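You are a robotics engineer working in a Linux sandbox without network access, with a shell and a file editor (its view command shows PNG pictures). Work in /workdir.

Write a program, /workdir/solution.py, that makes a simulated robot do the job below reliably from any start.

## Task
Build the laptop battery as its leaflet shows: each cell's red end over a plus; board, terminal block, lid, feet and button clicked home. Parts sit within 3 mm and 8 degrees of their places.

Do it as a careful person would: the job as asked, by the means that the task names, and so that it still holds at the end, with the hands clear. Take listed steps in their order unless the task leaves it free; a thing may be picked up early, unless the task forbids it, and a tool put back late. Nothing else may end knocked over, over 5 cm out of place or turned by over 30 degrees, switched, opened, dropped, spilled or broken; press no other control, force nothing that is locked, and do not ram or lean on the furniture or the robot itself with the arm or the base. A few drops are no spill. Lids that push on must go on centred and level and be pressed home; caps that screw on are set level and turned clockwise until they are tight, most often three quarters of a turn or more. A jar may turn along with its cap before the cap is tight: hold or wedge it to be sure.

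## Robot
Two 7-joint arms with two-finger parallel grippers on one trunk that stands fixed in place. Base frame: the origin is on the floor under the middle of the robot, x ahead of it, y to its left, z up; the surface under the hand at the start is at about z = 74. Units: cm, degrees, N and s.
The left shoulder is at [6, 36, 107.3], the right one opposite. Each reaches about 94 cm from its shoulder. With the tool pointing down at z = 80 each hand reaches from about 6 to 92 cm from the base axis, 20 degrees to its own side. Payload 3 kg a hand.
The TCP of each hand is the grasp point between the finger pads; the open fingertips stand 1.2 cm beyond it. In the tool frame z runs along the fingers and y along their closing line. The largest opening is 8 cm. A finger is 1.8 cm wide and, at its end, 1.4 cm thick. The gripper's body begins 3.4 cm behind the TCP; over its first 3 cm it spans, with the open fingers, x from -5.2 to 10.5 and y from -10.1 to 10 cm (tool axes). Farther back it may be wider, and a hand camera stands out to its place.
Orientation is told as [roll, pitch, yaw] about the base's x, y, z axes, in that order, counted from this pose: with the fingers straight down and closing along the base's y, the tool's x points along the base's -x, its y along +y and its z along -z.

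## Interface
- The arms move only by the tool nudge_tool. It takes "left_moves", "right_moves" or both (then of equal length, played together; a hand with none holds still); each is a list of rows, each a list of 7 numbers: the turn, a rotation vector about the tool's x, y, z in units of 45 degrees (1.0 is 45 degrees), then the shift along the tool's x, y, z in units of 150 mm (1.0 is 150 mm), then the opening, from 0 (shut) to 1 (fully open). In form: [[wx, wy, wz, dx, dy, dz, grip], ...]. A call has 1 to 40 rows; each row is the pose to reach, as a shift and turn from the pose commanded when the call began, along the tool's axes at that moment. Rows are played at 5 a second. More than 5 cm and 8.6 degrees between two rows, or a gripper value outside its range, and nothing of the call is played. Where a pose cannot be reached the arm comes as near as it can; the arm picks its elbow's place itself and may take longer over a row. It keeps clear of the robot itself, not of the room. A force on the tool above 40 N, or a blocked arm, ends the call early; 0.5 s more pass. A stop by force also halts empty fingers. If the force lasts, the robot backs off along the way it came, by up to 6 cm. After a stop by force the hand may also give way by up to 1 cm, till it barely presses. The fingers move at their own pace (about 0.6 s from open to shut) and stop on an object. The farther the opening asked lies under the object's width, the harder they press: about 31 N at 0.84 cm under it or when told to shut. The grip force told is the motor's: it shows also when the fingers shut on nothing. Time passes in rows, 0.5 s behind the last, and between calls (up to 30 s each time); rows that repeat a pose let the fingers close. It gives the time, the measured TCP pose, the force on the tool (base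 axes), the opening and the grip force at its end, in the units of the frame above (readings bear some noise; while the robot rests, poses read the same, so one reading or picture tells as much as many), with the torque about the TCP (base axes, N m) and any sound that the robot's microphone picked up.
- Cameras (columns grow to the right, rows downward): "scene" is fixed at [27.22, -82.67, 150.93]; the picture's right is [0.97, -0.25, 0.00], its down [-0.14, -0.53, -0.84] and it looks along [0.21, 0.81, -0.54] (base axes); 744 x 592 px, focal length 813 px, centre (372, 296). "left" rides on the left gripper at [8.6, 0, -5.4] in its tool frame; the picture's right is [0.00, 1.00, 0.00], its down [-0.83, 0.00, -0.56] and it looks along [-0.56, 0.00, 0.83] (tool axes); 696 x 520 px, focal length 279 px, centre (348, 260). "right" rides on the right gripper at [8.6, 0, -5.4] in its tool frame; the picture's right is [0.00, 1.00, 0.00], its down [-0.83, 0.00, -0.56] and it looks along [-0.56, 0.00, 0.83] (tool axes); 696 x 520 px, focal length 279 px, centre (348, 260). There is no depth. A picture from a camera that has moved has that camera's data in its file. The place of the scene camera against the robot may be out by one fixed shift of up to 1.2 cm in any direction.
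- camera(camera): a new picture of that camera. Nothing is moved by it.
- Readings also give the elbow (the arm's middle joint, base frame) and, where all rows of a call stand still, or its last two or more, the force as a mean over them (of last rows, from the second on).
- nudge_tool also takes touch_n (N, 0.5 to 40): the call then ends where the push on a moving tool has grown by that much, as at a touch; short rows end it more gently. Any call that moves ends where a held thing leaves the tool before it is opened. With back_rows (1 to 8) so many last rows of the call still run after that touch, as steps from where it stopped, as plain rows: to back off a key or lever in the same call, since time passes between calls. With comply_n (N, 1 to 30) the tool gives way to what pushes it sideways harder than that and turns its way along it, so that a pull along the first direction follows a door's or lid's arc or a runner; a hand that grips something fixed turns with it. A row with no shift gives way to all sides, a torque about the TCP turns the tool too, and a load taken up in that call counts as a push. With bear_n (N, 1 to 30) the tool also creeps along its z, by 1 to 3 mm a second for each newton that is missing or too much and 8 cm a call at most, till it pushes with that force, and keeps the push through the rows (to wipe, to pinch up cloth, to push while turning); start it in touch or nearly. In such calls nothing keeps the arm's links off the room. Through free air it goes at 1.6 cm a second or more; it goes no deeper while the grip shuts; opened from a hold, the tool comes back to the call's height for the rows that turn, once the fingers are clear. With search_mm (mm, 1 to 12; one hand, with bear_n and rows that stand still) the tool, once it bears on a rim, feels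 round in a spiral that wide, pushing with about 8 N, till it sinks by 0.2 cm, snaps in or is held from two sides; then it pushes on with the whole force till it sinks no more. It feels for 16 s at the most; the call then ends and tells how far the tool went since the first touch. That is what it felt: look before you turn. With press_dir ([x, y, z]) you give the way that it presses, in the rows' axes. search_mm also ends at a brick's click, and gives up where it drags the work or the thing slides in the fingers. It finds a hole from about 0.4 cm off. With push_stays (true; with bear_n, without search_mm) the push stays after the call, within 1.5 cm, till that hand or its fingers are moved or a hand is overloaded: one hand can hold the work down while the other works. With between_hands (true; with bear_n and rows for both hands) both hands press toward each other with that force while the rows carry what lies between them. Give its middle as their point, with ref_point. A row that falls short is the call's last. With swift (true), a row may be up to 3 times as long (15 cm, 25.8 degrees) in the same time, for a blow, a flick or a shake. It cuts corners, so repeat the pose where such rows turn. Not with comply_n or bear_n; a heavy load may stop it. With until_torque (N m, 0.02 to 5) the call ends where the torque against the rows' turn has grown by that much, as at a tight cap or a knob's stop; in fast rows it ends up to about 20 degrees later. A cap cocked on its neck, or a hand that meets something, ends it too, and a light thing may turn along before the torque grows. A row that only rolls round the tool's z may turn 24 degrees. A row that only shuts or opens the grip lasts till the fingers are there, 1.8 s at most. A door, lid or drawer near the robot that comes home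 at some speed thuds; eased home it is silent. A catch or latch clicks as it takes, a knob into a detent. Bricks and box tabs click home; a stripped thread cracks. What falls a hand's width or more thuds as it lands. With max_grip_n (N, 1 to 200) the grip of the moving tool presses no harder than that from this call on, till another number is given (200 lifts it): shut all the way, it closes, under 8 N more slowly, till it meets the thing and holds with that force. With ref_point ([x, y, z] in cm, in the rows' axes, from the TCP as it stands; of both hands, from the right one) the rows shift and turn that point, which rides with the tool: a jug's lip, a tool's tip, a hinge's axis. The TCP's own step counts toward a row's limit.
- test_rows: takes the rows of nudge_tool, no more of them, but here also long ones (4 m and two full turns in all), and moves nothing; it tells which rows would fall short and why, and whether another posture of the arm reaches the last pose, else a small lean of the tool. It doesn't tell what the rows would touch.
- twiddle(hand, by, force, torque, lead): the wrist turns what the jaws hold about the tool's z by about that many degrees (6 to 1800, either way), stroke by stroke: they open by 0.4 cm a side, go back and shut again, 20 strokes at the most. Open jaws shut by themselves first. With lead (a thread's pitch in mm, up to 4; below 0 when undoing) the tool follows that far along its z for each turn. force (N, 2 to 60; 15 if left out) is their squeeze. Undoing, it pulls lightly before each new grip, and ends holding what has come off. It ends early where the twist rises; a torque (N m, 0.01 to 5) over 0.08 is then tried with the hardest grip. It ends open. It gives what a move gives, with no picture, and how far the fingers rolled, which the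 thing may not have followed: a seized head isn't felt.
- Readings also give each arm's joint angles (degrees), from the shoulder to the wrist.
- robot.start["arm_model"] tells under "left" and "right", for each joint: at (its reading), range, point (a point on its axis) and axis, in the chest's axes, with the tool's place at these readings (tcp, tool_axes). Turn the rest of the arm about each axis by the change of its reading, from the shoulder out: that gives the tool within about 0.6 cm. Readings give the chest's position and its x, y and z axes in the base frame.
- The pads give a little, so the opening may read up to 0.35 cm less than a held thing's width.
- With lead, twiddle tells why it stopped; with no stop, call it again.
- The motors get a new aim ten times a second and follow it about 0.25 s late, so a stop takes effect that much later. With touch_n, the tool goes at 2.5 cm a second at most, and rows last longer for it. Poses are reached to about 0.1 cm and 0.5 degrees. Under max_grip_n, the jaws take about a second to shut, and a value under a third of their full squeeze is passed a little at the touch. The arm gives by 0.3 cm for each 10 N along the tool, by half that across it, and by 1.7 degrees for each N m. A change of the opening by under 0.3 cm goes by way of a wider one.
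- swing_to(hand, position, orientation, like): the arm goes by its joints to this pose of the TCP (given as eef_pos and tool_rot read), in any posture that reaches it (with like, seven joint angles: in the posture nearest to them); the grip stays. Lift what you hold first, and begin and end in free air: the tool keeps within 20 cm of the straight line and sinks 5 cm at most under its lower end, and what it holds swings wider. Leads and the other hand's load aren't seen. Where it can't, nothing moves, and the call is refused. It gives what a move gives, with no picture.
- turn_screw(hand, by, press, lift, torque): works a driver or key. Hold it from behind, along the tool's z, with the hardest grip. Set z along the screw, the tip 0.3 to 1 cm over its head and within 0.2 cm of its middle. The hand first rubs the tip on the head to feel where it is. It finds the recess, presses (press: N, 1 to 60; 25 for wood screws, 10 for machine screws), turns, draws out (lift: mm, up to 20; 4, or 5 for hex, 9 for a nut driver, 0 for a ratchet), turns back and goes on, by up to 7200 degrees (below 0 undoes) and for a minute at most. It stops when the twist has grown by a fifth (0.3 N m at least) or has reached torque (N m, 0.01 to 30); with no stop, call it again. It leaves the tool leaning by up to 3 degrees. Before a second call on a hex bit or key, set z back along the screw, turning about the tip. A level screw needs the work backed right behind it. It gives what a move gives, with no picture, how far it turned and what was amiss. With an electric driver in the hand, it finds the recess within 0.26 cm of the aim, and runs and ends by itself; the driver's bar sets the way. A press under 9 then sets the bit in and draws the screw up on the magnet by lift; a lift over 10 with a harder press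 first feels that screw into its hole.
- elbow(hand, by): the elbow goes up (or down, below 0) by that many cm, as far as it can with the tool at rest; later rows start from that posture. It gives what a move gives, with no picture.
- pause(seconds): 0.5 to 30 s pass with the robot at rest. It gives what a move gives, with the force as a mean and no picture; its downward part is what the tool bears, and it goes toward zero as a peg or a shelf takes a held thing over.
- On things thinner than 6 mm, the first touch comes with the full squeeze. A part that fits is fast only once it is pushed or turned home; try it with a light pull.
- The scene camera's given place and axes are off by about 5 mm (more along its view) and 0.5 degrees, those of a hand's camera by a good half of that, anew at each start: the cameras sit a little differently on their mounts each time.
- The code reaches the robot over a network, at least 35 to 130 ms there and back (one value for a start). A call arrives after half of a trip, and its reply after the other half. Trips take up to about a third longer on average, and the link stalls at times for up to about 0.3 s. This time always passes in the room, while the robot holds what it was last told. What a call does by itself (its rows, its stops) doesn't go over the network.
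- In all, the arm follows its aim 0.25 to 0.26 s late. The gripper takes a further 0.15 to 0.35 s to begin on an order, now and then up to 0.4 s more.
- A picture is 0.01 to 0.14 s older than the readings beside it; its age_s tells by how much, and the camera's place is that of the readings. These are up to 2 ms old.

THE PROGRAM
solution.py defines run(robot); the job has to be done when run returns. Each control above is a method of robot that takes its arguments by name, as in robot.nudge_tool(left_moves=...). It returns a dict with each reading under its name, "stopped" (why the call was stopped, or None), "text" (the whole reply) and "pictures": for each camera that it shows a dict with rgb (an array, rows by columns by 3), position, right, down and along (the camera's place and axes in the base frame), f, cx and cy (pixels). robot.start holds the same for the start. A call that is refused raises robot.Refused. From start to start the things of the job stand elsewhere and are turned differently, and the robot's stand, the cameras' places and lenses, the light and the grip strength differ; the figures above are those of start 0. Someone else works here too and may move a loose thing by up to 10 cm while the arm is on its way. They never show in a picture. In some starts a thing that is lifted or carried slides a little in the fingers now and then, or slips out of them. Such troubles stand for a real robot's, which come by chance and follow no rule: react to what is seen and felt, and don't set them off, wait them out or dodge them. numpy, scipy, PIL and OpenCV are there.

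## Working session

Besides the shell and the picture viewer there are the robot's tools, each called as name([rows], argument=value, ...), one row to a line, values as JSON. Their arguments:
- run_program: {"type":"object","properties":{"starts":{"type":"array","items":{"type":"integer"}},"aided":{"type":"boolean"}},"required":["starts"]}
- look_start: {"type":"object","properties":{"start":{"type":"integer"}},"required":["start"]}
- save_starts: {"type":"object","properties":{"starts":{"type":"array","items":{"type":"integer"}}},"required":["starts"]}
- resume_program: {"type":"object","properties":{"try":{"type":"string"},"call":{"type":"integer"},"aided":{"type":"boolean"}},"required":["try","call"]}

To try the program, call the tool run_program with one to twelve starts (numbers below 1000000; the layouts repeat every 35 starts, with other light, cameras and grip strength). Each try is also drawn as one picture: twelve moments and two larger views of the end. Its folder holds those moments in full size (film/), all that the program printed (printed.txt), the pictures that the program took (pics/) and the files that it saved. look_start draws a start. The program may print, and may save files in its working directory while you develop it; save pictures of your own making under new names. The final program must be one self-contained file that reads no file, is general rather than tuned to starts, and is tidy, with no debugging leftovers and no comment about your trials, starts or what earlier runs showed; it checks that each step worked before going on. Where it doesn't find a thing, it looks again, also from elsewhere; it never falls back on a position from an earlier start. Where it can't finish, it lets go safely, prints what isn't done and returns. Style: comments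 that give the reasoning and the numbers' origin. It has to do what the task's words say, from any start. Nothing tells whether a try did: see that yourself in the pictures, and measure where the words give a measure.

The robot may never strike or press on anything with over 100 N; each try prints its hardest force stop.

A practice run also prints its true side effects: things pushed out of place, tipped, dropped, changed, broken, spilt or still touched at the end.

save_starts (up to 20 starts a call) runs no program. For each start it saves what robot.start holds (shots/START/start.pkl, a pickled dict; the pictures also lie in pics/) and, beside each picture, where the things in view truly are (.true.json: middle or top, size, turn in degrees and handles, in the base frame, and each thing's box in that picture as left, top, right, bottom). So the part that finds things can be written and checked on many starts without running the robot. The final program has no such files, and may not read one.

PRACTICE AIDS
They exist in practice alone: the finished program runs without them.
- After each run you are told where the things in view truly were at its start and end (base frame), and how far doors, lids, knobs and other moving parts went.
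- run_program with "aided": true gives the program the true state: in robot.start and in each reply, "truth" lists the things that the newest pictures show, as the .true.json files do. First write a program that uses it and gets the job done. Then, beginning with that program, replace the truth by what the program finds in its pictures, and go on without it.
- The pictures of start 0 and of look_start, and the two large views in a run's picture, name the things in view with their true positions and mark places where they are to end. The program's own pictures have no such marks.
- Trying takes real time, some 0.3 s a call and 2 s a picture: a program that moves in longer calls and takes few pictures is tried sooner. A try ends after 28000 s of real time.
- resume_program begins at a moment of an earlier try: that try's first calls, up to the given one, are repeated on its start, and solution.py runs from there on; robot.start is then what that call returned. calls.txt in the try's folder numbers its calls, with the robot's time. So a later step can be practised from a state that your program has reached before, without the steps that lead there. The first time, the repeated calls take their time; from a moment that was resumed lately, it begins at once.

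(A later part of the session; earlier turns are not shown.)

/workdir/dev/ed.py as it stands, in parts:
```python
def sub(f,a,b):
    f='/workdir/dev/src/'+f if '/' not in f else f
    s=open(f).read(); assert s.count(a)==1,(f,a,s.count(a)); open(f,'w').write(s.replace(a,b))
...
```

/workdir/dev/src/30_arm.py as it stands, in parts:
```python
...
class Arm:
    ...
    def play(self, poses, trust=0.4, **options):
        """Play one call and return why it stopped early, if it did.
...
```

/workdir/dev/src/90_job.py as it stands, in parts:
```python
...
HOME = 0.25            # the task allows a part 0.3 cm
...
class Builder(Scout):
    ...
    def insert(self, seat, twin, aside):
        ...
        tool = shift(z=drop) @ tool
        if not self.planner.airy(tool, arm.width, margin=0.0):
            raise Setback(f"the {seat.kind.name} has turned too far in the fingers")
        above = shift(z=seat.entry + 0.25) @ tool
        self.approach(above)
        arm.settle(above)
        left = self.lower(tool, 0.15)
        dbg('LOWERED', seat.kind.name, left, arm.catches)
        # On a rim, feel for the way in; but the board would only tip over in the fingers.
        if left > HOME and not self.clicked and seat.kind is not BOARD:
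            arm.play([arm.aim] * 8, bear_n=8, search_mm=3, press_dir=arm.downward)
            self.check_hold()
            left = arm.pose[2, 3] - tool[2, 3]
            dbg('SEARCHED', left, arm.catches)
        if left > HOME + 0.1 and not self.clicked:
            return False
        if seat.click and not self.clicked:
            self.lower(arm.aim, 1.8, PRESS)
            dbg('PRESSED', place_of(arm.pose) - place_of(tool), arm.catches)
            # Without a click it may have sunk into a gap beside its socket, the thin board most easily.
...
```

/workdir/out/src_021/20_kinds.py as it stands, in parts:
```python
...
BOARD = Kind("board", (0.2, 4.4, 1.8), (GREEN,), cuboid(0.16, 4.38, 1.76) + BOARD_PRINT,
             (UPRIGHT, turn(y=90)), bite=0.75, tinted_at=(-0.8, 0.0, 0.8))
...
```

```bash
cd /workdir; ./lg 022 48 0 100 190 | grep -B1 -A1 -E "TOUCHED|BORE" | grep -v '^--'
```

```text
  . 4 t571 T4.0 [48.76 5.24 77.58] [-0.1 0.0 -90.0] F [0.3 -1.5 -0.3] w 4.31   | board [0.1 0.  1.3] tilt 0
TOUCHED {'bear_n': 6 'comply_n': 1} -0.1 [0.04 0.14 0.3 ]
  . 5 t573  [48.85 5.05 79.12] [-0.1 0.0 -90.0] F [0.1 -0.1 -0.6] w 4.31   | board [ 0.  -0.   1.3] tilt 0
  . 12 t581 T4.0 [48.74 5.23 77.63] [-0.1 -0.1 -90.1] F [0.1 0.3 0.3] w 4.31   | board [ 0.1 -0.   1.3] tilt 0
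TOUCHED {'bear_n': 6 'comply_n': 1} 0.1 [ 0.02 -0.07  0.35]
  . 13 t583  [48.69 5.38 79.11] [-0.1 0.0 -90.0] F [-0.6 -0.4 0.1] w 4.31   | board [0.  0.  1.3] tilt 0
  . 18 t589 T4.0 [48.7 5.06 77.96] [-0.1 0.0 -90.0] F [0.3 0.8 0.7] w 4.31 TOUCH| board [0.  0.  1.4] tilt 0
TOUCHED {'bear_n': 6 'comply_n': 1} -0.17 [-0.02  0.03  0.68]
  . 19 t591 {'bear_n': 6 'comply_n': 1} [48.72 5.13 77.85] [-0.1 0.0 -90.0] F [0.0 1.9 4.0] w 4.31   | board [ 0.1 -0.   1.4] tilt 0
BORE -0.17 [0.   0.1  0.57]
  . 20 t593  [48.63 5.08 79.16] [-0.1 -0.1 -90.0] F [0.1 0.2 0.6] w 4.31   | board [ 0.  -0.   1.4] tilt 0
  . 23 t597 T4.0 [48.77 5.48 77.95] [-0.2 0.0 -90.0] F [0.4 1.0 0.2] w 4.31 TOUCH| board [0.  0.  1.3] tilt 0
TOUCHED {'bear_n': 6 'comply_n': 1} 0.17 [0.05 0.11 0.67]
  . 24 t598 {'bear_n': 6 'comply_n': 1} [48.76 5.51 77.86] [-0.1 0.0 -90.0] F [0.6 2.4 4.6] w 4.31   | board [0.1 0.  1.4] tilt 0
BORE 0.17 [0.04 0.14 0.58]
  . 25 t600  [48.76 5.51 79.2] [-0.1 -0.1 -90.0] F [0.4 -0.2 -0.1] w 4.31   | board [-0.  -0.1  1.3] tilt 0
  . 28 t604 T4.0 [48.64 5.11 77.59] [-0.1 -0.1 -90.0] F [0.0 -0.3 -0.6] w 4.31   | board [-0.  -0.   1.3] tilt 0
TOUCHED {'bear_n': 9} -0.1 [-0.08  0.01  0.31]
  . 29 t606  [48.71 5.15 79.03] [-0.1 -0.1 -90.0] F [0.2 0.3 -0.1] w 4.31   | board [ 0.1 -0.   1.3] tilt 0
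  . 33 t611 T4.0 [48.8 5.34 78.02] [-0.1 -0.1 -90.0] F [0.2 -0.5 -0.7] w 4.31 TOUCH| board [0.1 0.  1.3] tilt 0
TOUCHED {'bear_n': 9} 0.1 [0.08 0.04 0.74]
  . 34 t613 {'bear_n': 9} [48.89 5.26 77.92] [0.1 -0.2 -90.0] F [-1.7 -0.5 8.0] w 4.31   | board [0.  0.  1.3] tilt 0
BORE 0.1 [ 0.17 -0.04  0.64]
  . 35 t615  [48.82 5.37 79.13] [-0.1 0.3 -90.0] F [-0.1 -0.4 -0.1] w 4.31   | board [ 0.  -0.   1.3] tilt 0
  . 42 t623 T4.0 [48.72 5.08 77.94] [0.0 -0.2 -90.1] F [0.5 0.9 0.4] w 4.31 TOUCH| board [ 0.  -0.   1.3] tilt 0
TOUCHED {'bear_n': 9} -0.17 [0.   0.05 0.66]
  . 43 t624 {'bear_n': 9} [48.73 5.11 77.48] [0.1 -0.2 -90.0] F [0.7 1.9 -0.1] w 4.31   | board [-0.  -0.   1.4] tilt 0
BORE -0.17 [0.01 0.08 0.2 ]
  . 44 t626  [48.75 5.09 79.06] [-0.1 0.2 -90.1] F [-1.6 0.1 0.6] w 4.31   | board [ 0.  -0.   1.4] tilt 0
  . 46 t629 T4.0 [48.74 5.37 78.03] [-0.1 0.2 -90.1] F [-0.5 -0.4 0.7] w 4.31 TOUCH| board [ 0.  -0.   1.3] tilt 0
TOUCHED {'bear_n': 9} 0.17 [0.02 0.   0.75]
  . 47 t631 {'bear_n': 9} [48.83 5.34 77.97] [0.0 0.2 -90.1] F [-1.7 0.9 8.1] w 4.31   | board [ 0.1 -0.   1.4] tilt 0
BORE 0.17 [ 0.11 -0.03  0.69]
REAL 520 cpu 1
```

```bash
cd /workdir && cat > /tmp/e.py <<'EOF'
exec(open('dev/ed.py').read())
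sub('90_job', '''        # On a rim, feel for the way in; but the board would only tip over in the fingers.
        if left > HOME and not self.clicked and seat.kind is not BOARD:
            arm.play([arm.aim] * 8, bear_n=8, search_mm=3, press_dir=arm.downward)
''', '''        if left > HOME and not self.clicked:
            # On a rim, bear down and feel for the way in; feeling would tip the board over in the fingers.
            feeling = {} if seat.kind is BOARD else {"search_mm": 3}
            arm.play([arm.aim] * 8, bear_n=9, press_dir=arm.downward, **feeling)
''')
EOF
cat dev/ed.py; python /tmp/e.py; grep -nE "PRINT|heard" runs/020_start68/log.txt | cut -c1-60,200-330; echo; grep -nE "PRINT|heard" runs/020_start36/log.txt | cut -c1-90
```

```text
def sub(f,a,b):
    f='/workdir/dev/src/'+f if '/' not in f else f
    s=open(f).read(); assert s.count(a)==1,(f,a,s.count(a)); open(f,'w').write(s.replace(a,b))
def between(f,a,z,b):
    f='/workdir/dev/src/'+f if '/' not in f else f
    s=open(f).read(); assert s.count(a)==1,(f,a,s.count(a)); i=s.index(a); j=s.index(z,i) if z else len(s); open(f,'w').write(s[:i]+b+s[j:])
177:PRINT Looking again, as the hand did not rise (stopped i
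386:PRINT Looking again, as the hand did not arrive (stopped
503:  . 358 t615 {'touch_n': 4.0} [63.76, 10.08, 77.34] [-0.uch as was asked; the commanded  {'heard': 'snap'} | board [-0.1  0.   1.3] tilt 0
533:  . 376 t645 {'bear_n': 8, 'search_mm': 3} [63.7, 7.96, held from two sides; the commanded pose {'the left tool went since the first touch': [0.0, 0.01, -0.06], 'heard': 'snap'} | block [
589:  . 404 t687 {'touch_n': 26.0} [63.78, 26.71, 78.54] [0.ch as was asked; the commanded  {'heard': 'snap'} 
622:  . 424 t720 {'touch_n': 4.0} [63.79, 31.38, 78.87] [-0.h as was asked; the commanded  {'heard': 'snap'} |  foot [-0.1  0.   1.1] tilt 0
658:  . 445 t750 {'touch_n': 4.0} [63.7, 12.13, 78.84] [0.0,uch as was asked; the commanded  {'heard': 'snap'} |  foot [-0. -0.  1.] tilt 0
689:  . 463 t780 {'touch_n': 4.0} [63.59, 26.76, 78.94] [0.0 as was asked; the commanded p {'heard': 'snap'} | utton [-0.   0.   0.9] tilt 0
691:  . 464 t782  [63.59, 26.78, 78.93] [-0.2, 0.2, 0.2] F [
698:  . 468 t790 {'touch_n': 26.0} [63.85, 26.78, 79.82] [0. as was asked; the commanded  {'heard': 'snap'} | utton [-0.1 -0.2  1.9] tilt 0
719:PRINT The battery is built.

184:PRINT Looking again, as the cell is no longer where it was.
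248:PRINT Looking again, as the hand did not rise (stopped in row 5 (left hand): the held 
363:PRINT Looking again, as the hand did not arrive (stopped in row 11 (left hand): the he
397:PRINT Looking again, as the hand did not arrive (stopped in row 2 (left hand): the hel
617:  . 456 t783 {'touch_n': 4.0} [57.83, 5.04, 78.23] [0.7, -4.6, -90.3] F [-32.8, 2.6, 9
618:PRINT Looking again, as the board is not in the fingers.
672:  . 492 t835 {'touch_n': 4.0} [58.69, 3.01, 77.5] [0.2, 1.5, -90.0] F [1.3, -2.1, 1.7]
732:  . 526 t888 {'touch_n': 26.0} [58.75, 21.7, 78.53] [0.1, 0.4, 179.9] F [-0.4, 0.2, 1.
763:  . 544 t919 {'touch_n': 4.0} [58.74, 26.25, 78.7] [0.0, 0.2, -90.0] F [-0.8, 2.1, 2.5
801:  . 567 t953 {'touch_n': 4.0} [58.74, 7.06, 78.82] [-0.1, 0.0, -75.1] F [-0.1, -0.5, -
832:  . 585 t983 {'touch_n': 4.0} [58.73, 21.7, 79.27] [-0.4, 3.6, -90.0] F [0.3, -0.3, 0.
863:PRINT The battery is built.Traceback (most recent call last):
  File "/tmp/e.py", line 2, in <module>
    sub('90_job', '''        # On a rim, feel for the way in; but the board would only tip over in the fingers.
    ~~~^^^^^^^^^^^^^^^^^^^^^^^^^^^^^^^^^^^^^^^^^^^^^^^^^^^^^^^^^^^^^^^^^^^^^^^^^^^^^^^^^^^^^^^^^^^^^^^^^^^^^^^^
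            if left > HOME and not self.clicked and seat.kind is not BOARD:
            ^^^^^^^^^^^^^^^^^^^^^^^^^^^^^^^^^^^^^^^^^^^^^^^^^^^^^^^^^^^^^^^
    ...<4 lines>...
                arm.play([arm.aim] * 8, bear_n=9, press_dir=arm.downward, **feeling)
                ^^^^^^^^^^^^^^^^^^^^^^^^^^^^^^^^^^^^^^^^^^^^^^^^^^^^^^^^^^^^^^^^^^^^
    ''')
    ^^^^
  File "<string>", line 3, in sub
FileNotFoundError: [Errno 2] No such file or directory: '/workdir/dev/src/90_job'
```

```bash
cd /workdir && sed -i "s/'90_job'/'90_job.py'/" /tmp/e.py && python /tmp/e.py; ./lg 020 36 432 480 175; echo; ./lg 020 68 458 469 170
```

```text
  . 432 t753  [46.12 10.49 76.71] [2.2 -3.4 -88.5] F [-0.3 -1.3 0.6] w 4.32   | board [ 0.1 -0.1  1.3] tilt 0
  . 433 t755  [46.16 10.65 80.44] [2.2 -3.4 -88.5] F [-0.1 -0.2 -0.7] w 4.32   | board [ 0.1 -0.   1.3] tilt 0
  . 434 t757  [58.53 5.21 80.39] [-0.1 -0.5 -90.0] F [0.0 -1.3 -0.4] w 4.32   | board [ 0.1 -0.   1.3] tilt 4
HELD board [ 0.05 -0.03  1.3 ] [ 0.08  0.01  0.07 -0.72 -5.55  0.22] 0.56 wide [ 0.08  0.01  0.06 -0.69 -5.4   0.2 ] 0.55
  . 436 t759 T8.0 [58.74 5.27 78.44] [0.8 -6.0 -90.0] F [-0.7 -0.2 -0.7] w 4.32   | board [0.1 0.  1.3] tilt 3
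  . 437 t760  [58.73 5.25 78.43] [0.8 -5.9 -90.0] F [-0.2 0.8 -0.6] w 4.32   | board [ 0.1 -0.   1.3] tilt 3
  . 438 t762 T4.0 [58.73 5.26 77.86] [0.8 -5.9 -90.5] F [0.3 1.6 -1.3] w 4.32 TOUCH| board [ 0.1 -0.   1.3] tilt 3
LOWERED board 0.5 0
  . 439 t763  [58.7 5.17 80.32] [0.8 -5.9 -90.5] F [0.1 0.0 -0.6] w 4.32   | board [ 0.1 -0.   1.3] tilt 3
HELD board [ 0.05 -0.03  1.3 ] [-0.01 -0.   -0.   -0.2   0.42 -0.  ] 0.56 wide [-0.01 -0.   -0.   -0.22  0.69  0.01] 0.56
  . 441 t766 T8.0 [58.82 5.24 78.4] [0.6 -5.2 -90.1] F [0.0 -0.7 0.5] w 4.32   | board [ 0.1 -0.   1.3] tilt 3
  . 442 t766  [58.81 5.24 78.4] [0.6 -5.2 -90.1] F [0.0 -0.2 -0.5] w 4.32   | board [ 0.1 -0.   1.3] tilt 3
  . 443 t768  [58.61 5.23 78.4] [1.1 -5.5 -90.1] F [-0.4 -0.5 -0.8] w 4.32   | board [ 0.1 -0.   1.3] tilt 2
  . 444 t768  [58.8 5.25 78.42] [1.0 -5.5 -90.1] F [0.2 -0.3 0.1] w 4.32   | board [ 0.1 -0.   1.3] tilt 2
  . 445 t770  [58.66 5.32 78.28] [1.1 -5.5 -90.1] F [0.1 0.0 -0.6] w 4.32   | board [0.1 0.  1.3] tilt 2
  . 446 t771  [58.74 5.18 78.38] [0.9 -5.1 -90.4] F [0.0 0.3 -0.9] w 4.32   | board [ 0.1 -0.1  1.4] tilt 2
  . 447 t773 T4.0 [58.72 5.24 77.84] [0.9 -5.1 -90.4] F [-0.1 -1.6 -0.1] w 4.32 TOUCH| board [ 0.1 -0.   1.3] tilt 2
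LOWERED board 0.48 0
  . 448 t774  [58.72 5.35 80.27] [0.9 -5.1 -90.4] F [1.0 0.3 0.7] w 4.32   | board [ 0.1 -0.   1.3] tilt 2
HELD board [ 0.06 -0.03  1.29] [-0.03 -0.01  0.01 -0.21  0.58 -0.01] 0.59 wide [-0.04 -0.01  0.02 -0.19  0.86 -0.01] 0.58
  . 450 t776 T8.0 [58.64 5.17 78.37] [0.9 -5.1 -90.4] F [0.8 -0.1 -0.3] w 4.32   | board [ 0.  -0.1  1.3] tilt 2
  . 451 t777  [58.77 5.19 78.37] [1.2 -4.6 -89.9] F [0.8 0.4 -0.1] w 4.32   | board [0.1 0.  1.3] tilt 2
  . 452 t778  [58.73 5.09 78.36] [1.2 -4.6 -90.0] F [-0.3 -0.2 -0.2] w 4.32   | board [ 0.1 -0.1  1.3] tilt 2
  . 453 t779  [58.74 5.09 78.36] [1.2 -4.6 -90.4] F [0.5 -0.2 1.1] w 4.32   | board [ 0.1 -0.1  1.3] tilt 2
  . 454 t780  [58.65 5.16 78.37] [0.9 -5.1 -90.4] F [0.4 -1.1 0.5] w 4.32   | board [ 0.1 -0.1  1.3] tilt 2
  . 455 t781  [58.67 5.22 78.34] [1.2 -4.6 -89.9] F [-0.5 -0.7 0.1] w 4.32   | board [0.1 0.  1.2] tilt 2
  . 456 t783 T4.0 [57.83 5.04 78.23] [0.7 -4.6 -90.3] F [-32.8 2.6 9.8] w 2.12 TOUCH{'heard': 'snap'} | board [0.3 1.  2.1] tilt 4
PRINT Looking again as the board is not in the fingers.
  . 457 t785 T4.0 [57.29 4.76 78.19] [0.2 -4.6 -90.7] F [0.0 0.1 0.5] w 0.0 TOUCH
  . 458 t786  [57.38 4.71 78.2] [0.2 -4.6 -90.7] F [0.5 0.4 0.7] w 0.97   
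  . 459 t787  [57.42 4.82 79.32] [0.2 -4.6 -90.8] F [0.2 -0.4 -0.6] w 0.97   
  . 460 t789  [57.4 4.75 82.35] [0.2 -4.6 -90.7] F [-0.3 0.0 0.6] w 0.97   
  . 461 t790  [63.86 -2.25 87.94] [-0.1 12.0 -90.6] F [0.3 0.2 -0.2] w 8.0   
  . 463 t792  [54.51 2.98 88.02] [-0.1 11.9 -90.6] F [0.6 -0.6 -0.5] w 8.0   
  . 465 t794  [54.74 -7.43 87.85] [0.1 12.2 -90.5] F [0.0 0.1 0.0] w 8.0   
THERE terminal block False 1 0.3 [ 0.01 -0.01 -0.01  0.09 -0.14  0.22] 0.53 0.72 True
THERE foot False 1 0.3 [-0.04 -0.02 -0.   -0.02 -0.02  0.  ] 0.78 0.92 True
THERE contact plate True 1 0.3 [-0.02  0.04 -0.    0.02  0.21 -0.23] 0.61 0.85 True
THERE contact plate True 3 0.3 [ 0.05  0.   -0.   -0.03 -0.17  0.08] 0.59 0.83 True
THERE cell True 1 0.3 [-0.09  0.13  0.    0.    0.03  0.09] 0.74 0.75 True
THERE cell True 1 0.3 [0.02 0.1  0.01 0.   0.01 0.37] 0.66 0.75 True
THERE cell True 2 0.3 [ 0.08  0.02  0.05  0.    0.01 -0.02] 0.68 0.83 True
THERE cell True 2 0.3 [-0.16  0.06  0.04  0.    0.07  0.2 ] 0.74 0.86 True
  . 467 t798  [58.75 -8.37 84.59] [0.3 25.1 -90.4] F [0.0 1.3 -1.0] w 8.0   
  . 469 t800  [66.77 -2.02 86.16] [0.1 12.0 -90.3] F [0.3 0.2 -0.2] w 8.0   
  . 471 t802  [58.72 6.11 86.01] [0.0 12.0 -90.4] F [-1.3 0.5 -1.2] w 8.0   
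  . 473 t803  [50.62 -2.03 86.15] [0.1 12.1 -90.4] F [-0.7 0.5 0.0] w 8.0   
EXAMINED board [58.71  5.26 76.05] 0.6 [58.74  5.25 76.03] [ 0.   -0.01  1.  ] 0.63
  . 475 t807  [58.78 5.16 79.27] [0.1 -0.2 -89.8] F [0.5 0.4 -0.3] w 0.02   
  . 476 t811 T4.0 [58.8 5.19 78.15] [0.1 -0.2 -89.9] F [0.7 -0.2 0.6] w 0.02 TOUCH| board [ 0.  -0.1  2.1] tilt 0
FINGERTIP board 0.01 1
  . 477 t812  [58.8 5.2 79.42] [0.1 -0.2 -89.9] F [0.2 -0.1 0.4] w 0.02   
PLAN terminal block True 0.01 [ 70.36  -4.71  76.52  -0.04  -0.03   0.   -87.33] 3.6
  . 478 t814  [70.19 -4.73 79.36] [-0.3 0.2 -87.8] F [-0.8 0.8 -0.4] w 4.97   
THERE terminal block False 1 0.3 [ 0.05 -0.   -0.04  0.01 -0.01  0.16] 0.71 0.9 True
  . 480 t815 T8.0 [70.35 -4.81 78.03] [-0.2 0.1 -87.3] F [0.3 -0.5 0.6] w 4.97   

  . 458 t774  [63.74 26.95 81.07] [-0.1 -0.3 -0.3] F [-0.6 0.6 0.0] w 1.89   | utton [-0.1 -0.   1. ] tilt 0
HELD button [-0.13 -0.    1.01] [ 0.06 -0.    0.1  -0.02  0.    0.01] 0.77 wide [ 0.05 -0.    0.11 -0.01 -0.04  0.01] 0.78
HOST [-0.02  0.03  0.03  0.    0.   -0.33] 0.79
  . 460 t776 T8.0 [63.68 26.49 79.53] [-0.1 -0.3 -0.3] F [0.1 0.4 -0.2] w 1.89   | utton [-0.   0.   0.9] tilt 0
  . 461 t777  [63.59 26.72 79.51] [0.4 -0.1 -0.3] F [-1.5 -0.4 0.1] w 1.89   | utton [-0.  -0.   0.9] tilt 0
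  . 462 t778  [63.59 26.73 79.51] [-0.1 -0.3 -0.3] F [0.0 0.1 -1.0] w 1.89   | utton [-0.  -0.   0.9] tilt 0
  . 463 t780 T4.0 [63.59 26.76 78.94] [0.0 -0.3 -0.3] F [1.4 0.1 1.2] w 1.89 TOUCH{'heard': 'snap'} | utton [-0.   0.   0.9] tilt 0
LOWERED button 0.04 6
  . 464 t782  [63.59 26.78 78.93] [-0.2 0.2 0.2] F [0.8 0.2 -0.5] w 2.3  {'heard': 'pop'} | utton [-0.1 -0.1  0.8] tilt 0
  . 465 t783  [63.56 26.73 80.54] [-0.2 0.2 0.2] F [-0.3 -0.1 0.4] w 2.3   | utton [-0.1 -0.   2.4] tilt 0
THERE button False 1 1.0 [ 0.02  0.02  0.11 -0.81  0.19  0.07] 0.77 0.86 True
  . 467 t786  [63.77 26.68 80.4] [-0.2 0.1 -90.3] F [-0.3 -0.6 0.5] w 0.0   | utton [ 0.  -0.1  2.3] tilt 0
  . 468 t790 T26.0 [63.85 26.78 79.82] [0.2 0.0 -90.2] F [0.4 0.8 3.7] w 0.0 TOUCH{'heard': 'snap'} | utton [-0.1 -0.2  1.9] tilt 0
FINGERTIP button 0.06 6
  . 469 t791  [63.68 26.66 80.52] [0.1 0.0 -90.3] F [-0.1 0.6 -0.2] w 0.0   
```

```bash
cd /workdir && ./mk
```

```text
(no output)
```

run_program(starts=[72,73,78,80,81,84,87,91,93,95,101,104], aided=true)

```text
start 72: the program ran to its end; ended at 1007 s after 583 calls; force stops 0; side effects: none; picture: runs/023_start72/film.png
truly, at the start (base frame, cm): battery cell middle [63.1, 43.9, 75.3], turned 175.0 degrees; battery cell middle [39.9, 5.3, 74.9], turned -105.0 degrees; battery cell middle [78.9, 46.1, 74.9], turned -68.0 degrees; battery cell middle [65.5, 20.5, 74.9], turned -90.0 degrees; battery cell middle [72.5, 38.1, 74.9], turned 84.0 degrees; battery cell middle [54.5, 48.1, 74.9], turned 154.0 degrees; contact plate middle [38.8, 34.3, 74.9], turned -62.0 degrees; contact plate middle [39.6, -3.2, 74.9], turned 84.0 degrees; contact plate middle [46.9, 4.3, 74.9], turned -131.0 degrees; contact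 plate middle [47.4, -2.5, 74.9], turned -66.0 degrees; protection board middle [47.1, 14.0, 75.4], turned -87.0 degrees; terminal block middle [55.8, -14.9, 75.2], turned -82.0 degrees; battery lid middle [70.0, 14.5, 74.9], turned -89.0 degrees; battery foot middle [38.8, 18.5, 74.5], turned 152.0 degrees; battery foot middle [66.0, -10.7, 74.5], turned 82.0 degrees; release button middle [73.7, -5.8, 74.6], turned -60.0 degrees
truly, at the end (base frame, cm): terminal block middle [58.7, 3.1, 76.3], turned -90.0 degrees; battery lid middle [58.7, 15.5, 76.9], turned -90.0 degrees; battery foot middle [58.7, 26.3, 77.8], turned 138.0 degrees; battery foot middle [58.7, 7.1, 77.8], turned 96.0 degrees; release button middle [58.7, 21.7, 77.9], turned -90.0 degrees; cell rest middle [58.2, 40.0, 74.3], turned -90.0 degrees; slotted stand middle [46.7, 22.0, 74.6], turned -87.0 degrees; battery shell middle [58.7, 15.5, 75.4], turned -90.0 degrees; battery leaflet middle [85.2, 18.9, 87.3], turned -90.0 degrees
Looking again, as the hand did not arrive (stopped in row 11 (left hand): the held thing left the tool; the commanded pose is now the measured one).
Looking again, as the cell is no longer where it was.
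Looking again, as the hand did not arrive (stopped in row 12 (left hand): the held thing left the tool; the commanded pose is now the measured one).
The battery is built.

start 73: the program ran to its end; ended at 989 s after 602 calls; force stops 1, the hardest at 40 N; side effects: none; picture: runs/023_start73/film.png
truly, at the start (base frame, cm): battery cell middle [59.7, 33.8, 75.1], turned -74.0 degrees; battery cell middle [47.7, 20.5, 74.9], turned 125.0 degrees; battery cell middle [64.3, 49.4, 74.9], turned 157.0 degrees; battery cell middle [81.3, 30.1, 74.9], turned 170.0 degrees; battery cell middle [84.8, 49.9, 74.9], turned -108.0 degrees; battery cell middle [75.1, 41.1, 75.4], turned -54.0 degrees; contact plate middle [59.3, 5.2, 74.9], turned 120.0 degrees; contact plate middle [49.8, 30.9, 74.9], turned -179.0 degrees; contact plate middle [55.0, 48.4, 74.9], turned 32.0 degrees; contact plate middle [82.2, -10.4, 74.9], turned 79.0 degrees; protection board middle [56.2, 10.5, 75.4], turned -90.0 degrees; terminal block middle [61.7, -0.8, 75.2], turned -14.0 degrees; battery lid middle [81.6, 12.4, 74.9], turned -98.0 degrees; battery foot middle [48.1, 10.9, 74.5], turned -14.0 degrees; battery foot middle [48.1, 0.4, 74.5], turned -135.0 degrees; release button middle [60.3, -7.1, 74.6], turned -56.0 degrees
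truly, at the end (base frame, cm): terminal block middle [68.7, 3.1, 76.3], turned -90.0 degrees; battery lid middle [68.7, 15.5, 76.9], turned -90.0 degrees; battery foot middle [68.8, 7.1, 77.8], turned 1.0 degrees; battery foot middle [68.7, 26.3, 77.8], turned -150.0 degrees; release button middle [68.7, 21.7, 77.9], turned -90.0 degrees; slotted stand middle [56.2, 18.5, 74.6], turned -90.0 degrees; battery shell middle [68.7, 15.5, 75.4], turned -90.0 degrees; cell rest middle [68.2, 40.0, 74.3], turned -90.0 degrees
Looking again, as the cell is not in the fingers.
Looking again, as there is no free way.
Looking again, as the hand did not arrive (stopped in row 15 (left hand): the held thing left the tool; the commanded pose is now the measured one).
The battery is built.

start 78: the program ran to its end; ended at 968 s after 562 calls; force stops 0; side effects: none; picture: runs/023_start78/film.png
truly, at the start (base frame, cm): battery cell middle [68.5, 44.4, 74.9], turned 32.0 degrees; battery cell middle [34.0, 39.6, 75.1], turned 33.0 degrees; battery cell middle [57.9, 31.0, 74.9], turned -25.0 degrees; battery cell middle [65.6, 22.5, 74.9], turned -106.0 degrees; battery cell middle [52.2, 50.2, 74.9], turned 110.0 degrees; battery cell middle [35.5, 48.3, 74.9], turned 138.0 degrees; contact plate middle [35.0, 6.1, 74.2], turned -123.0 degrees; contact plate middle [29.9, 23.6, 74.9], turned 31.0 degrees; contact plate middle [38.6, 33.2, 74.9], turned -95.0 degrees; contact plate middle [29.0, 15.1, 74.9], turned -175.0 degrees; protection board middle [36.2, 10.5, 75.4], turned -90.0 degrees; terminal block middle [28.4, 31.1, 75.2], turned -159.0 degrees; battery lid middle [61.9, 3.5, 74.9], turned 99.0 degrees; battery foot middle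 [42.8, 5.3, 74.5], turned 90.0 degrees; battery foot middle [42.7, 18.3, 74.5], turned -35.0 degrees; release button middle [38.4, 1.7, 74.6], turned 15.0 degrees
truly, at the end (base frame, cm): terminal block middle [48.8, 3.1, 76.3], turned -90.0 degrees; battery lid middle [48.8, 15.5, 76.9], turned -90.0 degrees; battery foot middle [48.8, 26.3, 77.8], turned 105.0 degrees; battery foot middle [48.7, 7.1, 77.8], turned -16.0 degrees; release button middle [48.8, 21.7, 77.9], turned 90.0 degrees; cell rest middle [48.2, 40.0, 74.3], turned -90.0 degrees; battery shell middle [48.8, 15.5, 75.4], turned -90.0 degrees; slotted stand middle [36.2, 18.5, 74.6], turned -90.0 degrees; battery leaflet middle [79.7, 10.7, 87.3], turned -92.0 degrees; parts stand middle [46.2, -76.0, 74.7], turned -90.0 degrees
Looking again, as the hand did not arrive (stopped in row 10 (left hand): the held thing left the tool; the commanded pose is now the measured one).
The battery is built.

start 80: the program ran to its end; ended at 805 s after 474 calls; force stops 0; side effects: none; picture: runs/023_start80/film.png
truly, at the start (base frame, cm): battery cell middle [58.5, 35.9, 74.9], turned -44.0 degrees; battery cell middle [51.0, 43.7, 74.9], turned -137.0 degrees; battery cell middle [74.7, 31.7, 74.9], turned 86.0 degrees; battery cell middle [72.5, 55.6, 74.9], turned 6.0 degrees; battery cell middle [76.7, 39.2, 74.9], turned 2.0 degrees; battery cell middle [91.6, 49.3, 74.9], turned -177.0 degrees; contact plate middle [50.2, 25.5, 74.9], turned -134.0 degrees; contact plate middle [54.1, 53.0, 74.9], turned 146.0 degrees; contact plate middle [48.6, 31.8, 74.9], turned -174.0 degrees; contact plate middle [58.4, 4.6, 74.9], turned -56.0 degrees; protection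 board middle [58.8, 13.1, 75.4], turned -86.0 degrees; terminal block middle [74.4, 9.1, 75.2], turned 164.0 degrees; battery lid middle [79.9, 19.5, 74.9], turned -90.0 degrees; battery foot middle [49.2, 7.9, 74.5], turned 135.0 degrees; battery foot middle [62.0, -4.7, 74.5], turned -166.0 degrees; release button middle [49.7, 14.9, 74.6], turned -113.0 degrees
truly, at the end (base frame, cm): terminal block middle [68.8, 8.1, 76.3], turned 90.0 degrees; battery lid middle [68.8, 20.5, 76.9], turned -90.0 degrees; battery foot middle [68.7, 12.1, 77.8], turned 150.0 degrees; battery foot middle [68.8, 31.3, 77.8], turned -151.0 degrees; release button middle [68.8, 26.7, 77.9], turned -90.0 degrees; slotted stand middle [58.2, 21.0, 74.6], turned -86.0 degrees; cell rest middle [68.2, 45.0, 74.3], turned -90.0 degrees
The battery is built.

start 81: the program ran to its end; ended at 1120 s after 746 calls; force stops 1, the hardest at 42 N; side effects: none; picture: runs/023_start81/film.png
truly, at the start (base frame, cm): battery cell middle [56.3, 51.7, 74.9], turned 155.0 degrees; battery cell middle [55.9, 38.6, 74.9], turned 141.0 degrees; battery cell middle [77.7, 54.8, 74.9], turned 83.0 degrees; battery cell middle [82.2, 37.0, 74.9], turned -170.0 degrees; battery cell middle [88.8, 55.4, 74.9], turned -42.0 degrees; battery cell middle [66.2, 55.2, 74.9], turned -64.0 degrees; contact plate middle [67.9, 37.9, 74.9], turned -75.0 degrees; contact plate middle [55.7, 5.3, 74.9], turned -7.0 degrees; contact plate middle [63.5, 1.8, 74.9], turned 14.0 degrees; contact plate middle [71.8, -1.8, 74.9], turned -69.0 degrees; protection board middle [63.0, 15.6, 75.4], turned -88.0 degrees; terminal block middle [54.2, -1.3, 75.2], turned -4.0 degrees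; battery lid middle [84.7, 18.9, 74.9], turned -85.0 degrees; battery foot middle [78.3, -1.5, 74.5], turned -96.0 degrees; battery foot middle [76.8, -5.6, 74.5], turned -169.0 degrees; release button middle [66.6, -2.8, 74.6], turned -95.0 degrees
truly, at the end (base frame, cm): terminal block middle [73.7, 8.1, 76.3], turned -90.0 degrees; battery lid middle [73.7, 20.5, 77.0], turned -90.0 degrees; battery foot middle [73.7, 31.3, 77.9], turned -115.0 degrees; battery foot middle [76.8, -5.6, 74.5], turned -169.0 degrees; release button middle [66.6, -2.8, 74.6], turned -95.0 degrees; slotted stand middle [62.7, 23.6, 74.6], turned -88.0 degrees; cell rest middle [73.2, 45.0, 74.3], turned -90.0 degrees; battery shell middle [73.7, 20.5, 75.4], turned -90.0 degrees
Looking again, as the cell is no longer where it was.
Looking again, as the foot is not home.
Looking again, as the foot is not home.
Looking again, as the foot is not home.
Looking again, as the foot is not home.
Looking again, as the foot is not home.
Looking again, as the foot is not home.
Looking again, as the foot is not home.
Looking again, as the foot is not home.
Looking again, as the foot is not home.
Looking again, as the foot is not home.
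Not built in: foot, foot, button.

start 84: the program ran to its end; ended at 742 s after 416 calls; force stops 0; side effects: none; picture: runs/023_start84/film.png
truly, at the start (base frame, cm): battery cell middle [57.8, 37.7, 74.9], turned 166.0 degrees; battery cell middle [74.1, 50.1, 75.2], turned -105.0 degrees; battery cell middle [43.8, 43.3, 74.9], turned 46.0 degrees; battery cell middle [65.2, 39.2, 75.5], turned -112.0 degrees; battery cell middle [51.7, 50.3, 75.2], turned 127.0 degrees; battery cell middle [57.9, 53.8, 74.9], turned -108.0 degrees; contact plate middle [80.6, 43.1, 74.9], turned 85.0 degrees; contact plate middle [63.6, 0.3, 74.9], turned -43.0 degrees; contact plate middle [72.4, 5.2, 74.9], turned 18.0 degrees; contact plate middle [56.2, 2.0, 74.9], turned 17.0 degrees; protection board middle [51.5, 16.2, 75.4], turned -96.0 degrees; terminal block middle [43.3, 15.8, 75.2], turned 110.0 degrees; battery lid middle [76.9, 24.6, 74.9], turned 99.0 degrees; battery foot middle [44.2, 1.5, 74.5], turned 151.0 degrees; battery foot middle [43.9, 7.0, 74.5], turned -52.0 degrees; release button middle [43.1, 23.2, 74.6], turned -173.0 degrees
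truly, at the end (base frame, cm): terminal block middle [63.7, 8.1, 76.3], turned 91.0 degrees; battery lid middle [63.7, 20.5, 76.9], turned -90.0 degrees; battery foot middle [63.8, 12.1, 77.8], turned 137.0 degrees; battery foot middle [63.7, 31.3, 77.8], turned -36.0 degrees; release button middle [63.7, 26.7, 77.9], turned -90.0 degrees; cell rest middle [63.2, 45.0, 74.3], turned -90.0 degrees; slotted stand middle [52.3, 24.2, 74.6], turned -96.0 degrees; battery shell middle [63.7, 20.5, 75.4], turned -90.0 degrees
The battery is built.

start 87: the program ran to its end; ended at 883 s after 498 calls; force stops 0; side effects: none; picture: runs/023_start87/film.png
truly, at the start (base frame, cm): battery cell middle [51.0, 71.8, 74.9], turned -169.0 degrees; battery cell middle [41.3, 53.8, 75.1], turned 132.0 degrees; battery cell middle [35.1, 60.5, 75.2], turned 6.0 degrees; battery cell middle [61.5, 70.0, 74.9], turned -53.0 degrees; battery cell middle [37.6, 67.9, 74.9], turned 11.0 degrees; battery cell middle [61.7, 57.8, 75.2], turned 35.0 degrees; contact plate middle [51.9, 54.8, 74.6], turned 90.0 degrees; contact plate middle [35.4, 17.5, 74.9], turned 160.0 degrees; contact plate middle [46.1, 13.0, 74.9], turned -57.0 degrees; contact plate middle [39.5, 12.5, 74.9], turned -151.0 degrees; protection board middle [39.0, 28.7, 75.4], turned -90.0 degrees; terminal block middle [30.1, 30.6, 75.2], turned 77.0 degrees; battery lid middle [59.5, 33.5, 74.9], turned 79.0 degrees; battery foot middle [44.0, 17.2, 74.5], turned 157.0 degrees; battery foot middle [53.3, 17.0, 74.5], turned -115.0 degrees; release button middle [31.9, 24.9, 74.6], turned 110.0 degrees
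truly, at the end (base frame, cm): terminal block middle [48.7, 23.1, 76.3], turned 90.0 degrees; battery lid middle [48.7, 35.5, 76.9], turned -90.0 degrees; battery foot middle [48.7, 46.3, 77.8], turned 158.0 degrees; battery foot middle [48.6, 27.1, 77.8], turned -100.0 degrees; release button middle [48.7, 41.7, 77.9], turned 90.0 degrees; cell rest middle [48.2, 60.0, 74.3], turned -90.0 degrees; slotted stand middle [39.1, 36.7, 74.6], turned -90.0 degrees; battery shell middle [48.7, 35.5, 75.4], turned -90.0 degrees; charger middle [47.5, -77.0, 75.0], turned -85.0 degrees
The battery is built.

start 91: the program ran to its end; ended at 1221 s after 738 calls; force stops 0; side effects: none; picture: runs/023_start91/film.png
truly, at the start (base frame, cm): battery cell middle [68.2, 33.0, 74.9], turned -15.0 degrees; battery cell middle [54.1, 18.9, 74.9], turned -105.0 degrees; battery cell middle [71.2, 40.0, 75.3], turned -90.0 degrees; battery cell middle [79.0, 36.5, 75.3], turned -95.0 degrees; battery cell middle [57.4, 46.9, 74.9], turned 41.0 degrees; battery cell middle [88.9, 42.1, 74.9], turned -92.0 degrees; contact plate middle [66.4, 24.9, 74.5], turned 155.0 degrees; contact plate middle [67.8, -3.7, 74.9], turned -31.0 degrees; contact plate middle [62.9, 4.9, 74.9], turned -74.0 degrees; contact plate middle [53.9, 36.3, 74.9], turned 25.0 degrees; protection board middle [61.2, 10.5, 75.4], turned -90.0 degrees; terminal block middle [58.6, -5.7, 75.2], turned 48.0 degrees; battery lid middle [87.4, 12.9, 74.9], turned 93.0 degrees; battery foot middle [60.7, -0.2, 74.5], turned 36.0 degrees; battery foot middle [56.7, 4.7, 74.5], turned 74.0 degrees; release button middle [72.7, -8.7, 74.6], turned 70.0 degrees
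truly, at the end (base frame, cm): terminal block middle [73.7, 3.1, 76.3], turned 90.0 degrees; battery lid middle [73.7, 15.5, 76.9], turned -90.0 degrees; battery foot middle [73.7, 7.1, 77.8], turned 51.0 degrees; battery foot middle [73.6, 26.3, 77.8], turned 74.0 degrees; release button middle [73.6, 21.7, 77.9], turned 90.0 degrees; slotted stand middle [61.1, 18.6, 74.6], turned -90.0 degrees
Looking again, as the contact plate is not in the fingers.
Looking again, as the contact plate is not in the fingers.
Looking again, as the board is no longer where it was.
Looking again, as the lid is not seen in its place.
The battery is built.

start 93: the program ran to its end; ended at 861 s after 507 calls; force stops 0; side effects: none; picture: runs/023_start93/film.png
truly, at the start (base frame, cm): battery cell middle [49.9, 40.4, 74.9], turned -129.0 degrees; battery cell middle [85.2, 48.9, 74.9], turned 150.0 degrees; battery cell middle [77.9, 31.5, 74.9], turned -13.0 degrees; battery cell middle [79.5, 26.6, 74.9], turned 16.0 degrees; battery cell middle [76.1, 44.9, 75.3], turned 75.0 degrees; battery cell middle [84.4, 39.9, 74.9], turned 63.0 degrees; contact plate middle [49.2, 33.3, 74.9], turned -49.0 degrees; contact plate middle [63.5, 40.1, 75.3], turned 98.0 degrees; contact plate middle [66.4, 49.7, 74.9], turned -75.0 degrees; contact plate middle [74.6, -4.6, 74.9], turned -177.0 degrees; protection board middle [58.9, 9.7, 75.4], turned -83.0 degrees; terminal block middle [51.0, -7.3, 75.2], turned -145.0 degrees; battery lid middle [82.5, 8.6, 74.9], turned 90.0 degrees; battery foot middle [58.3, -2.9, 74.5], turned -161.0 degrees; battery foot middle [50.9, 2.0, 74.5], turned 159.0 degrees; release button middle [62.5, -5.9,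 74.6], turned -24.0 degrees
truly, at the end (base frame, cm): terminal block middle [68.7, 3.1, 76.3], turned -90.0 degrees; battery lid middle [68.7, 15.5, 76.9], turned -90.0 degrees; battery foot middle [68.8, 7.1, 77.8], turned -148.0 degrees; battery foot middle [68.7, 26.3, 77.8], turned 160.0 degrees; release button middle [68.7, 21.7, 77.9], turned -90.0 degrees; cell rest middle [67.8, 40.4, 74.3], turned -89.0 degrees; slotted stand middle [57.9, 17.6, 74.6], turned -84.0 degrees; battery shell middle [68.7, 15.5, 75.4], turned -90.0 degrees
Looking again, as the lid is no longer where it was.
The battery is built.

start 95: the program ran to its end; ended at 988 s after 566 calls; force stops 0; side effects: none; picture: runs/023_start95/film.png
truly, at the start (base frame, cm): battery cell middle [71.4, 50.6, 74.9], turned -180.0 degrees; battery cell middle [59.0, 32.0, 74.9], turned 178.0 degrees; battery cell middle [80.0, 46.9, 74.9], turned -109.0 degrees; battery cell middle [46.1, 33.3, 74.9], turned -3.0 degrees; battery cell middle [44.7, 47.6, 74.9], turned -66.0 degrees; battery cell middle [70.3, 31.5, 74.9], turned 170.0 degrees; contact plate middle [43.5, 19.4, 74.9], turned 56.0 degrees; contact plate middle [58.4, 52.6, 74.9], turned -82.0 degrees; contact plate middle [53.9, 44.8, 74.6], turned 90.0 degrees; contact plate middle [69.3, -8.8, 74.9], turned 58.0 degrees; protection board middle [51.2, 9.2, 75.4], turned -95.0 degrees; terminal block middle [55.7, 1.3, 75.2], turned 70.0 degrees; battery lid middle [76.8, 14.8, 74.9], turned -84.0 degrees; battery foot middle [50.2, 2.3, 74.5], turned -156.0 degrees; battery foot middle [55.4, -10.0, 74.5], turned -132.0 degrees; release button middle [51.3, -10.3, 74.6], turned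 42.0 degrees
truly, at the end (base frame, cm): terminal block middle [63.7, 3.1, 76.3], turned 90.0 degrees; battery lid middle [63.7, 15.5, 76.9], turned -90.0 degrees; battery foot middle [63.7, 26.3, 77.8], turned -156.0 degrees; battery foot middle [63.7, 7.1, 77.8], turned -148.0 degrees; release button middle [63.7, 21.7, 77.9], turned 90.0 degrees; cell rest middle [63.2, 40.0, 74.3], turned -90.0 degrees; slotted stand middle [51.9, 17.2, 74.6], turned -95.0 degrees; battery shell middle [63.7, 15.5, 75.4], turned -90.0 degrees
Looking again, as the hand did not arrive (stopped in row 17 (left hand): the held thing left the tool; the commanded pose is now the measured one).
Looking again, as the hand did not arrive (stopped in row 16 (left hand): the held thing left the tool; the commanded pose is now the measured one).
The battery is built.

start 101: the program ran to its end; ended at 874 s after 493 calls; force stops 0; side effects: none; picture: runs/023_start101/film.png
truly, at the start (base frame, cm): battery cell middle [58.2, 50.0, 75.3], turned -90.0 degrees; battery cell middle [84.6, 47.8, 74.9], turned 97.0 degrees; battery cell middle [76.6, 59.1, 74.9], turned 63.0 degrees; battery cell middle [50.6, 54.6, 74.9], turned 112.0 degrees; battery cell middle [60.1, 58.1, 74.9], turned 157.0 degrees; battery cell middle [69.3, 59.6, 74.9], turned -124.0 degrees; contact plate middle [50.0, 47.1, 74.9], turned 155.0 degrees; contact plate middle [87.0, 33.2, 74.9], turned 169.0 degrees; contact plate middle [63.3, 41.6, 74.9], turned -94.0 degrees; contact plate middle [54.8, 21.9, 74.7], turned -175.0 degrees; protection board middle [58.6, 20.0, 75.4], turned -85.0 degrees; terminal block middle [74.5, 32.3, 75.2], turned 170.0 degrees; battery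 lid middle [79.9, 24.5, 74.9], turned -90.0 degrees; battery foot middle [70.7, -1.0, 74.5], turned 130.0 degrees; battery foot middle [58.8, 1.2, 74.5], turned -139.0 degrees; release button middle [57.3, 8.3, 74.6], turned -88.0 degrees
truly, at the end (base frame, cm): terminal block middle [68.7, 13.1, 76.3], turned 90.0 degrees; battery lid middle [68.7, 25.5, 76.9], turned -90.0 degrees; battery foot middle [68.7, 36.3, 77.8], turned 114.0 degrees; battery foot middle [68.7, 17.1, 77.8], turned -124.0 degrees; release button middle [68.7, 31.7, 77.9], turned -90.0 degrees; slotted stand middle [57.8, 27.9, 74.6], turned -85.0 degrees; cell rest middle [68.2, 50.0, 74.3], turned -90.0 degrees
The battery is built.

start 104: the program ran to its end; ended at 814 s after 472 calls; force stops 0; side effects: none; picture: runs/023_start104/film.png
truly, at the start (base frame, cm): battery cell middle [60.2, 40.3, 75.3], turned -55.0 degrees; battery cell middle [47.9, 37.2, 74.9], turned -142.0 degrees; battery cell middle [80.8, 42.0, 74.9], turned -86.0 degrees; battery cell middle [48.6, 54.2, 74.9], turned -85.0 degrees; battery cell middle [70.6, 31.5, 74.9], turned 114.0 degrees; battery cell middle [54.4, 55.0, 74.9], turned -84.0 degrees; contact plate middle [83.2, 42.6, 74.2], turned -174.0 degrees; contact plate middle [67.0, -3.7, 74.9], turned -136.0 degrees; contact plate middle [43.8, 26.2, 74.9], turned 155.0 degrees; contact plate middle [46.5, 44.3, 74.9], turned -104.0 degrees; protection board middle [50.9, 14.5, 75.4], turned -98.0 degrees; terminal block middle [46.3, 1.6, 75.2], turned -44.0 degrees; battery lid middle [77.7, 17.2, 74.9], turned -88.0 degrees; battery foot middle [49.9, 9.5, 74.5], turned 85.0 degrees; battery foot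 middle [63.8, 1.8, 74.5], turned -18.0 degrees; release button middle [67.4, 1.0, 74.6], turned -98.0 degrees
truly, at the end (base frame, cm): terminal block middle [63.7, 8.1, 76.3], turned -90.0 degrees; battery lid middle [63.7, 20.5, 76.9], turned -90.0 degrees; battery foot middle [63.8, 31.3, 77.8], turned 85.0 degrees; battery foot middle [63.7, 12.1, 77.8], turned -17.0 degrees; release button middle [63.8, 26.7, 77.9], turned -91.0 degrees; cell rest middle [63.2, 45.0, 74.3], turned -90.0 degrees; slotted stand middle [52.1, 22.4, 74.6], turned -98.0 degrees
The battery is built.
```

```bash
cd /workdir; python dev/check.py 023; grep -nE "PRINT|heard|PLAN|FINGERTIP|PRESSED|SEARCHED|LOWERED" runs/023_start81/log.txt | sed -E 's/ q \[.*(\{.heard)/ \1/' | cut -c1-170 | sed -n 22,75p
```

```text
023_start72 seen 12 worst [0.13 1.  ] own 0.12 snap 6 pop 0 thud 0 searches 1 boardtries 1 setbacks 3 ['REAL 1114 cpu 35']
023_start73 seen 12 worst [0.14 1.  ] own 0.09 snap 6 pop 0 thud 0 searches 3 boardtries 1 setbacks 3 ['REAL 1052 cpu 31']
023_start78 seen 12 worst [0.19 0.  ] own 0.11 snap 6 pop 0 thud 0 searches 0 boardtries 1 setbacks 1 ['REAL 1059 cpu 29']
023_start80 seen 12 worst [0.23 0.  ] own 0.22 snap 6 pop 0 thud 0 searches 0 boardtries 1 setbacks 0 ['REAL 899 cpu 28']
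023_start81 seen 12 worst [0.2 1. ] own 0.10 snap 5 pop 1 thud 0 searches 4 boardtries 1 setbacks 11 ['REAL 1389 cpu 55']
023_start84 seen 12 worst [0.17 1.  ] own 0.09 snap 6 pop 0 thud 0 searches 0 boardtries 1 setbacks 0 ['REAL 785 cpu 20']
023_start87 seen 12 worst [0.14 1.  ] own 0.15 snap 6 pop 0 thud 0 searches 0 boardtries 1 setbacks 0 ['REAL 971 cpu 25']
023_start91 seen 12 worst [0.22 0.  ] own 0.12 snap 6 pop 0 thud 0 searches 1 boardtries 1 setbacks 4 ['REAL 1315 cpu 109']
023_start93 seen 12 worst [0.16 1.  ] own 0.14 snap 6 pop 0 thud 0 searches 1 boardtries 1 setbacks 1 ['REAL 952 cpu 24']
023_start95 seen 12 worst [0.16 0.  ] own 0.13 snap 6 pop 0 thud 0 searches 2 boardtries 1 setbacks 2 ['REAL 1076 cpu 46']
023_start101 seen 12 worst [0.15 1.  ] own 0.16 snap 6 pop 0 thud 0 searches 2 boardtries 1 setbacks 0 ['REAL 949 cpu 25']
023_start104 seen 12 worst [0.24 1.  ] own 0.11 snap 6 pop 0 thud 0 searches 0 boardtries 1 setbacks 0 ['REAL 892 cpu 23']
239:PLAN cell True 1.32 [ 55.13  46.1   75.22  -0.    -0.     0.   -52.91] 1.8
262:LOWERED cell 0.09 0
271:FINGERTIP cell 0.09 0
273:PLAN cell True 3.75 [ 66.52  54.53  75.21  -0.    -6.95   0.   115.84] 1.8
297:LOWERED cell 0.09 0
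306:FINGERTIP cell 0.12 0
308:PLAN cell False 1.48 [56.28 51.8  75.24 -0.04 -0.    0.   64.94] 6.5
339:PLAN cell True 1.14 [62.58  6.74 75.17 -0.    0.02  0.   64.53] 1.8
357:LOWERED cell 0.12 0
365:FINGERTIP cell 0.1 0
367:PLAN cell False 6.15 [  88.7    55.36   75.58    0.05   41.99    0.   -124.7 ] 6.5
398:PLAN cell True 0.34 [ 62.54   6.79  75.2    0.    -0.     0.   -49.05] 1.8
415:LOWERED cell 0.1 0
423:FINGERTIP cell 0.11 0
425:PLAN board True 0.01 [ 63.02  15.64  76.66   0.14  -5.16   0.   -87.77] 4.4
441:LOWERED board 0.1 0
443:PRESSED [0.07 0.01 0.07] 0
444:  . 323 t558  [73.74, 10.31, 77.33] [0.1, -7.4, -90.1] F [-0.5, 0.8, 0.8] w 4.76 {'heard': 'snap'} | board [ 0.1 -0.   1.3] tilt 0
452:FINGERTIP board 0.11 1
454:PLAN terminal block True 0.48 [54.21 -1.37 76.4   0.04 -0.02  0.   -4.37] 3.6
471:LOWERED terminal block 0.4 1
472:  . 340 t588 {'bear_n': 9, 'search_mm': 3} [73.71, 7.96, 77.45] [-0.1, 1.2, -90.3] F [-0.1, 0.3, 1.2] w 3.54 q [11, 58, 16, 76, -19, 50, -58] e 28 in row 7 (left hand
473:SEARCHED 0.01 2
482:FINGERTIP terminal block 0.15 2
507:PLAN lid True 2.11 [ 84.17  25.78  75.5    0.15  -7.06   0.   -85.37] 5.8
524:LOWERED lid 0.15 2
526:PRESSED [ 0.15  0.03 -0.05] 2
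527:  . 368 t628  [73.69, 27.37, 77.28] [0.0, -6.9, -90.0] F [0.1, 0.8, -0.1] w 6.22 {'heard': 'snap'} | plate [-0.9  0.1  1.4] tilt 0
534:FINGERTIP lid 0.22 3
536:PLAN foot True 1.17 [ 78.21  -1.42  75.53   0.01 -13.     0.   -59.92] 1.6
555:  . 384 t656 {'touch_n': 4.0} [73.7, 31.51, 78.96] [0.0, -11.8, -60.2] F [-1.2, -1.4, 0.9] w 1.52 {'heard': 'snap'} |  foot [-0.  -0.   1.1] tilt 0
556:LOWERED foot 0.14 4
567:FINGERTIP foot 0.29 4
568:PRINT Looking again, as the foot is not home.
593:PLAN foot True 0.0 [ 73.76  31.37  78.85  -0.54  -0.08   0.   -90.15] 1.6
620:LOWERED foot 0.15 4
622:PRESSED [ 0.07 -0.04 -0.01] 4
633:FINGERTIP foot 0.28 4
636:FINGERTIP foot 0.26 4
637:PRINT Looking again, as the foot is not home.
661:PLAN foot True 0.0 [ 73.7   31.3   78.85  -0.35   0.07   0.   -90.13] 1.6
685:LOWERED foot 0.18 4
687:PRESSED [ 0.08 -0.03 -0.04] 4
698:FINGERTIP foot 0.29 4
701:FINGERTIP foot 0.27 4
702:PRINT Looking again, as the foot is not home.
726:PLAN foot True 0.0 [ 73.76  31.3   78.86  -0.33   0.08   0.   -89.91] 1.6
751:LOWERED foot 0.17 4
753:PRESSED [ 0.09 -0.01 -0.13] 4
764:FINGERTIP foot 0.27 4
767:FINGERTIP foot 0.27 4
768:PRINT Looking again, as the foot is not home.
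792:PLAN foot True 0.04 [ 73.72  31.34  78.84   0.93   0.91   0.   -89.9 ] 1.6
819:LOWERED foot 0.19 4
```

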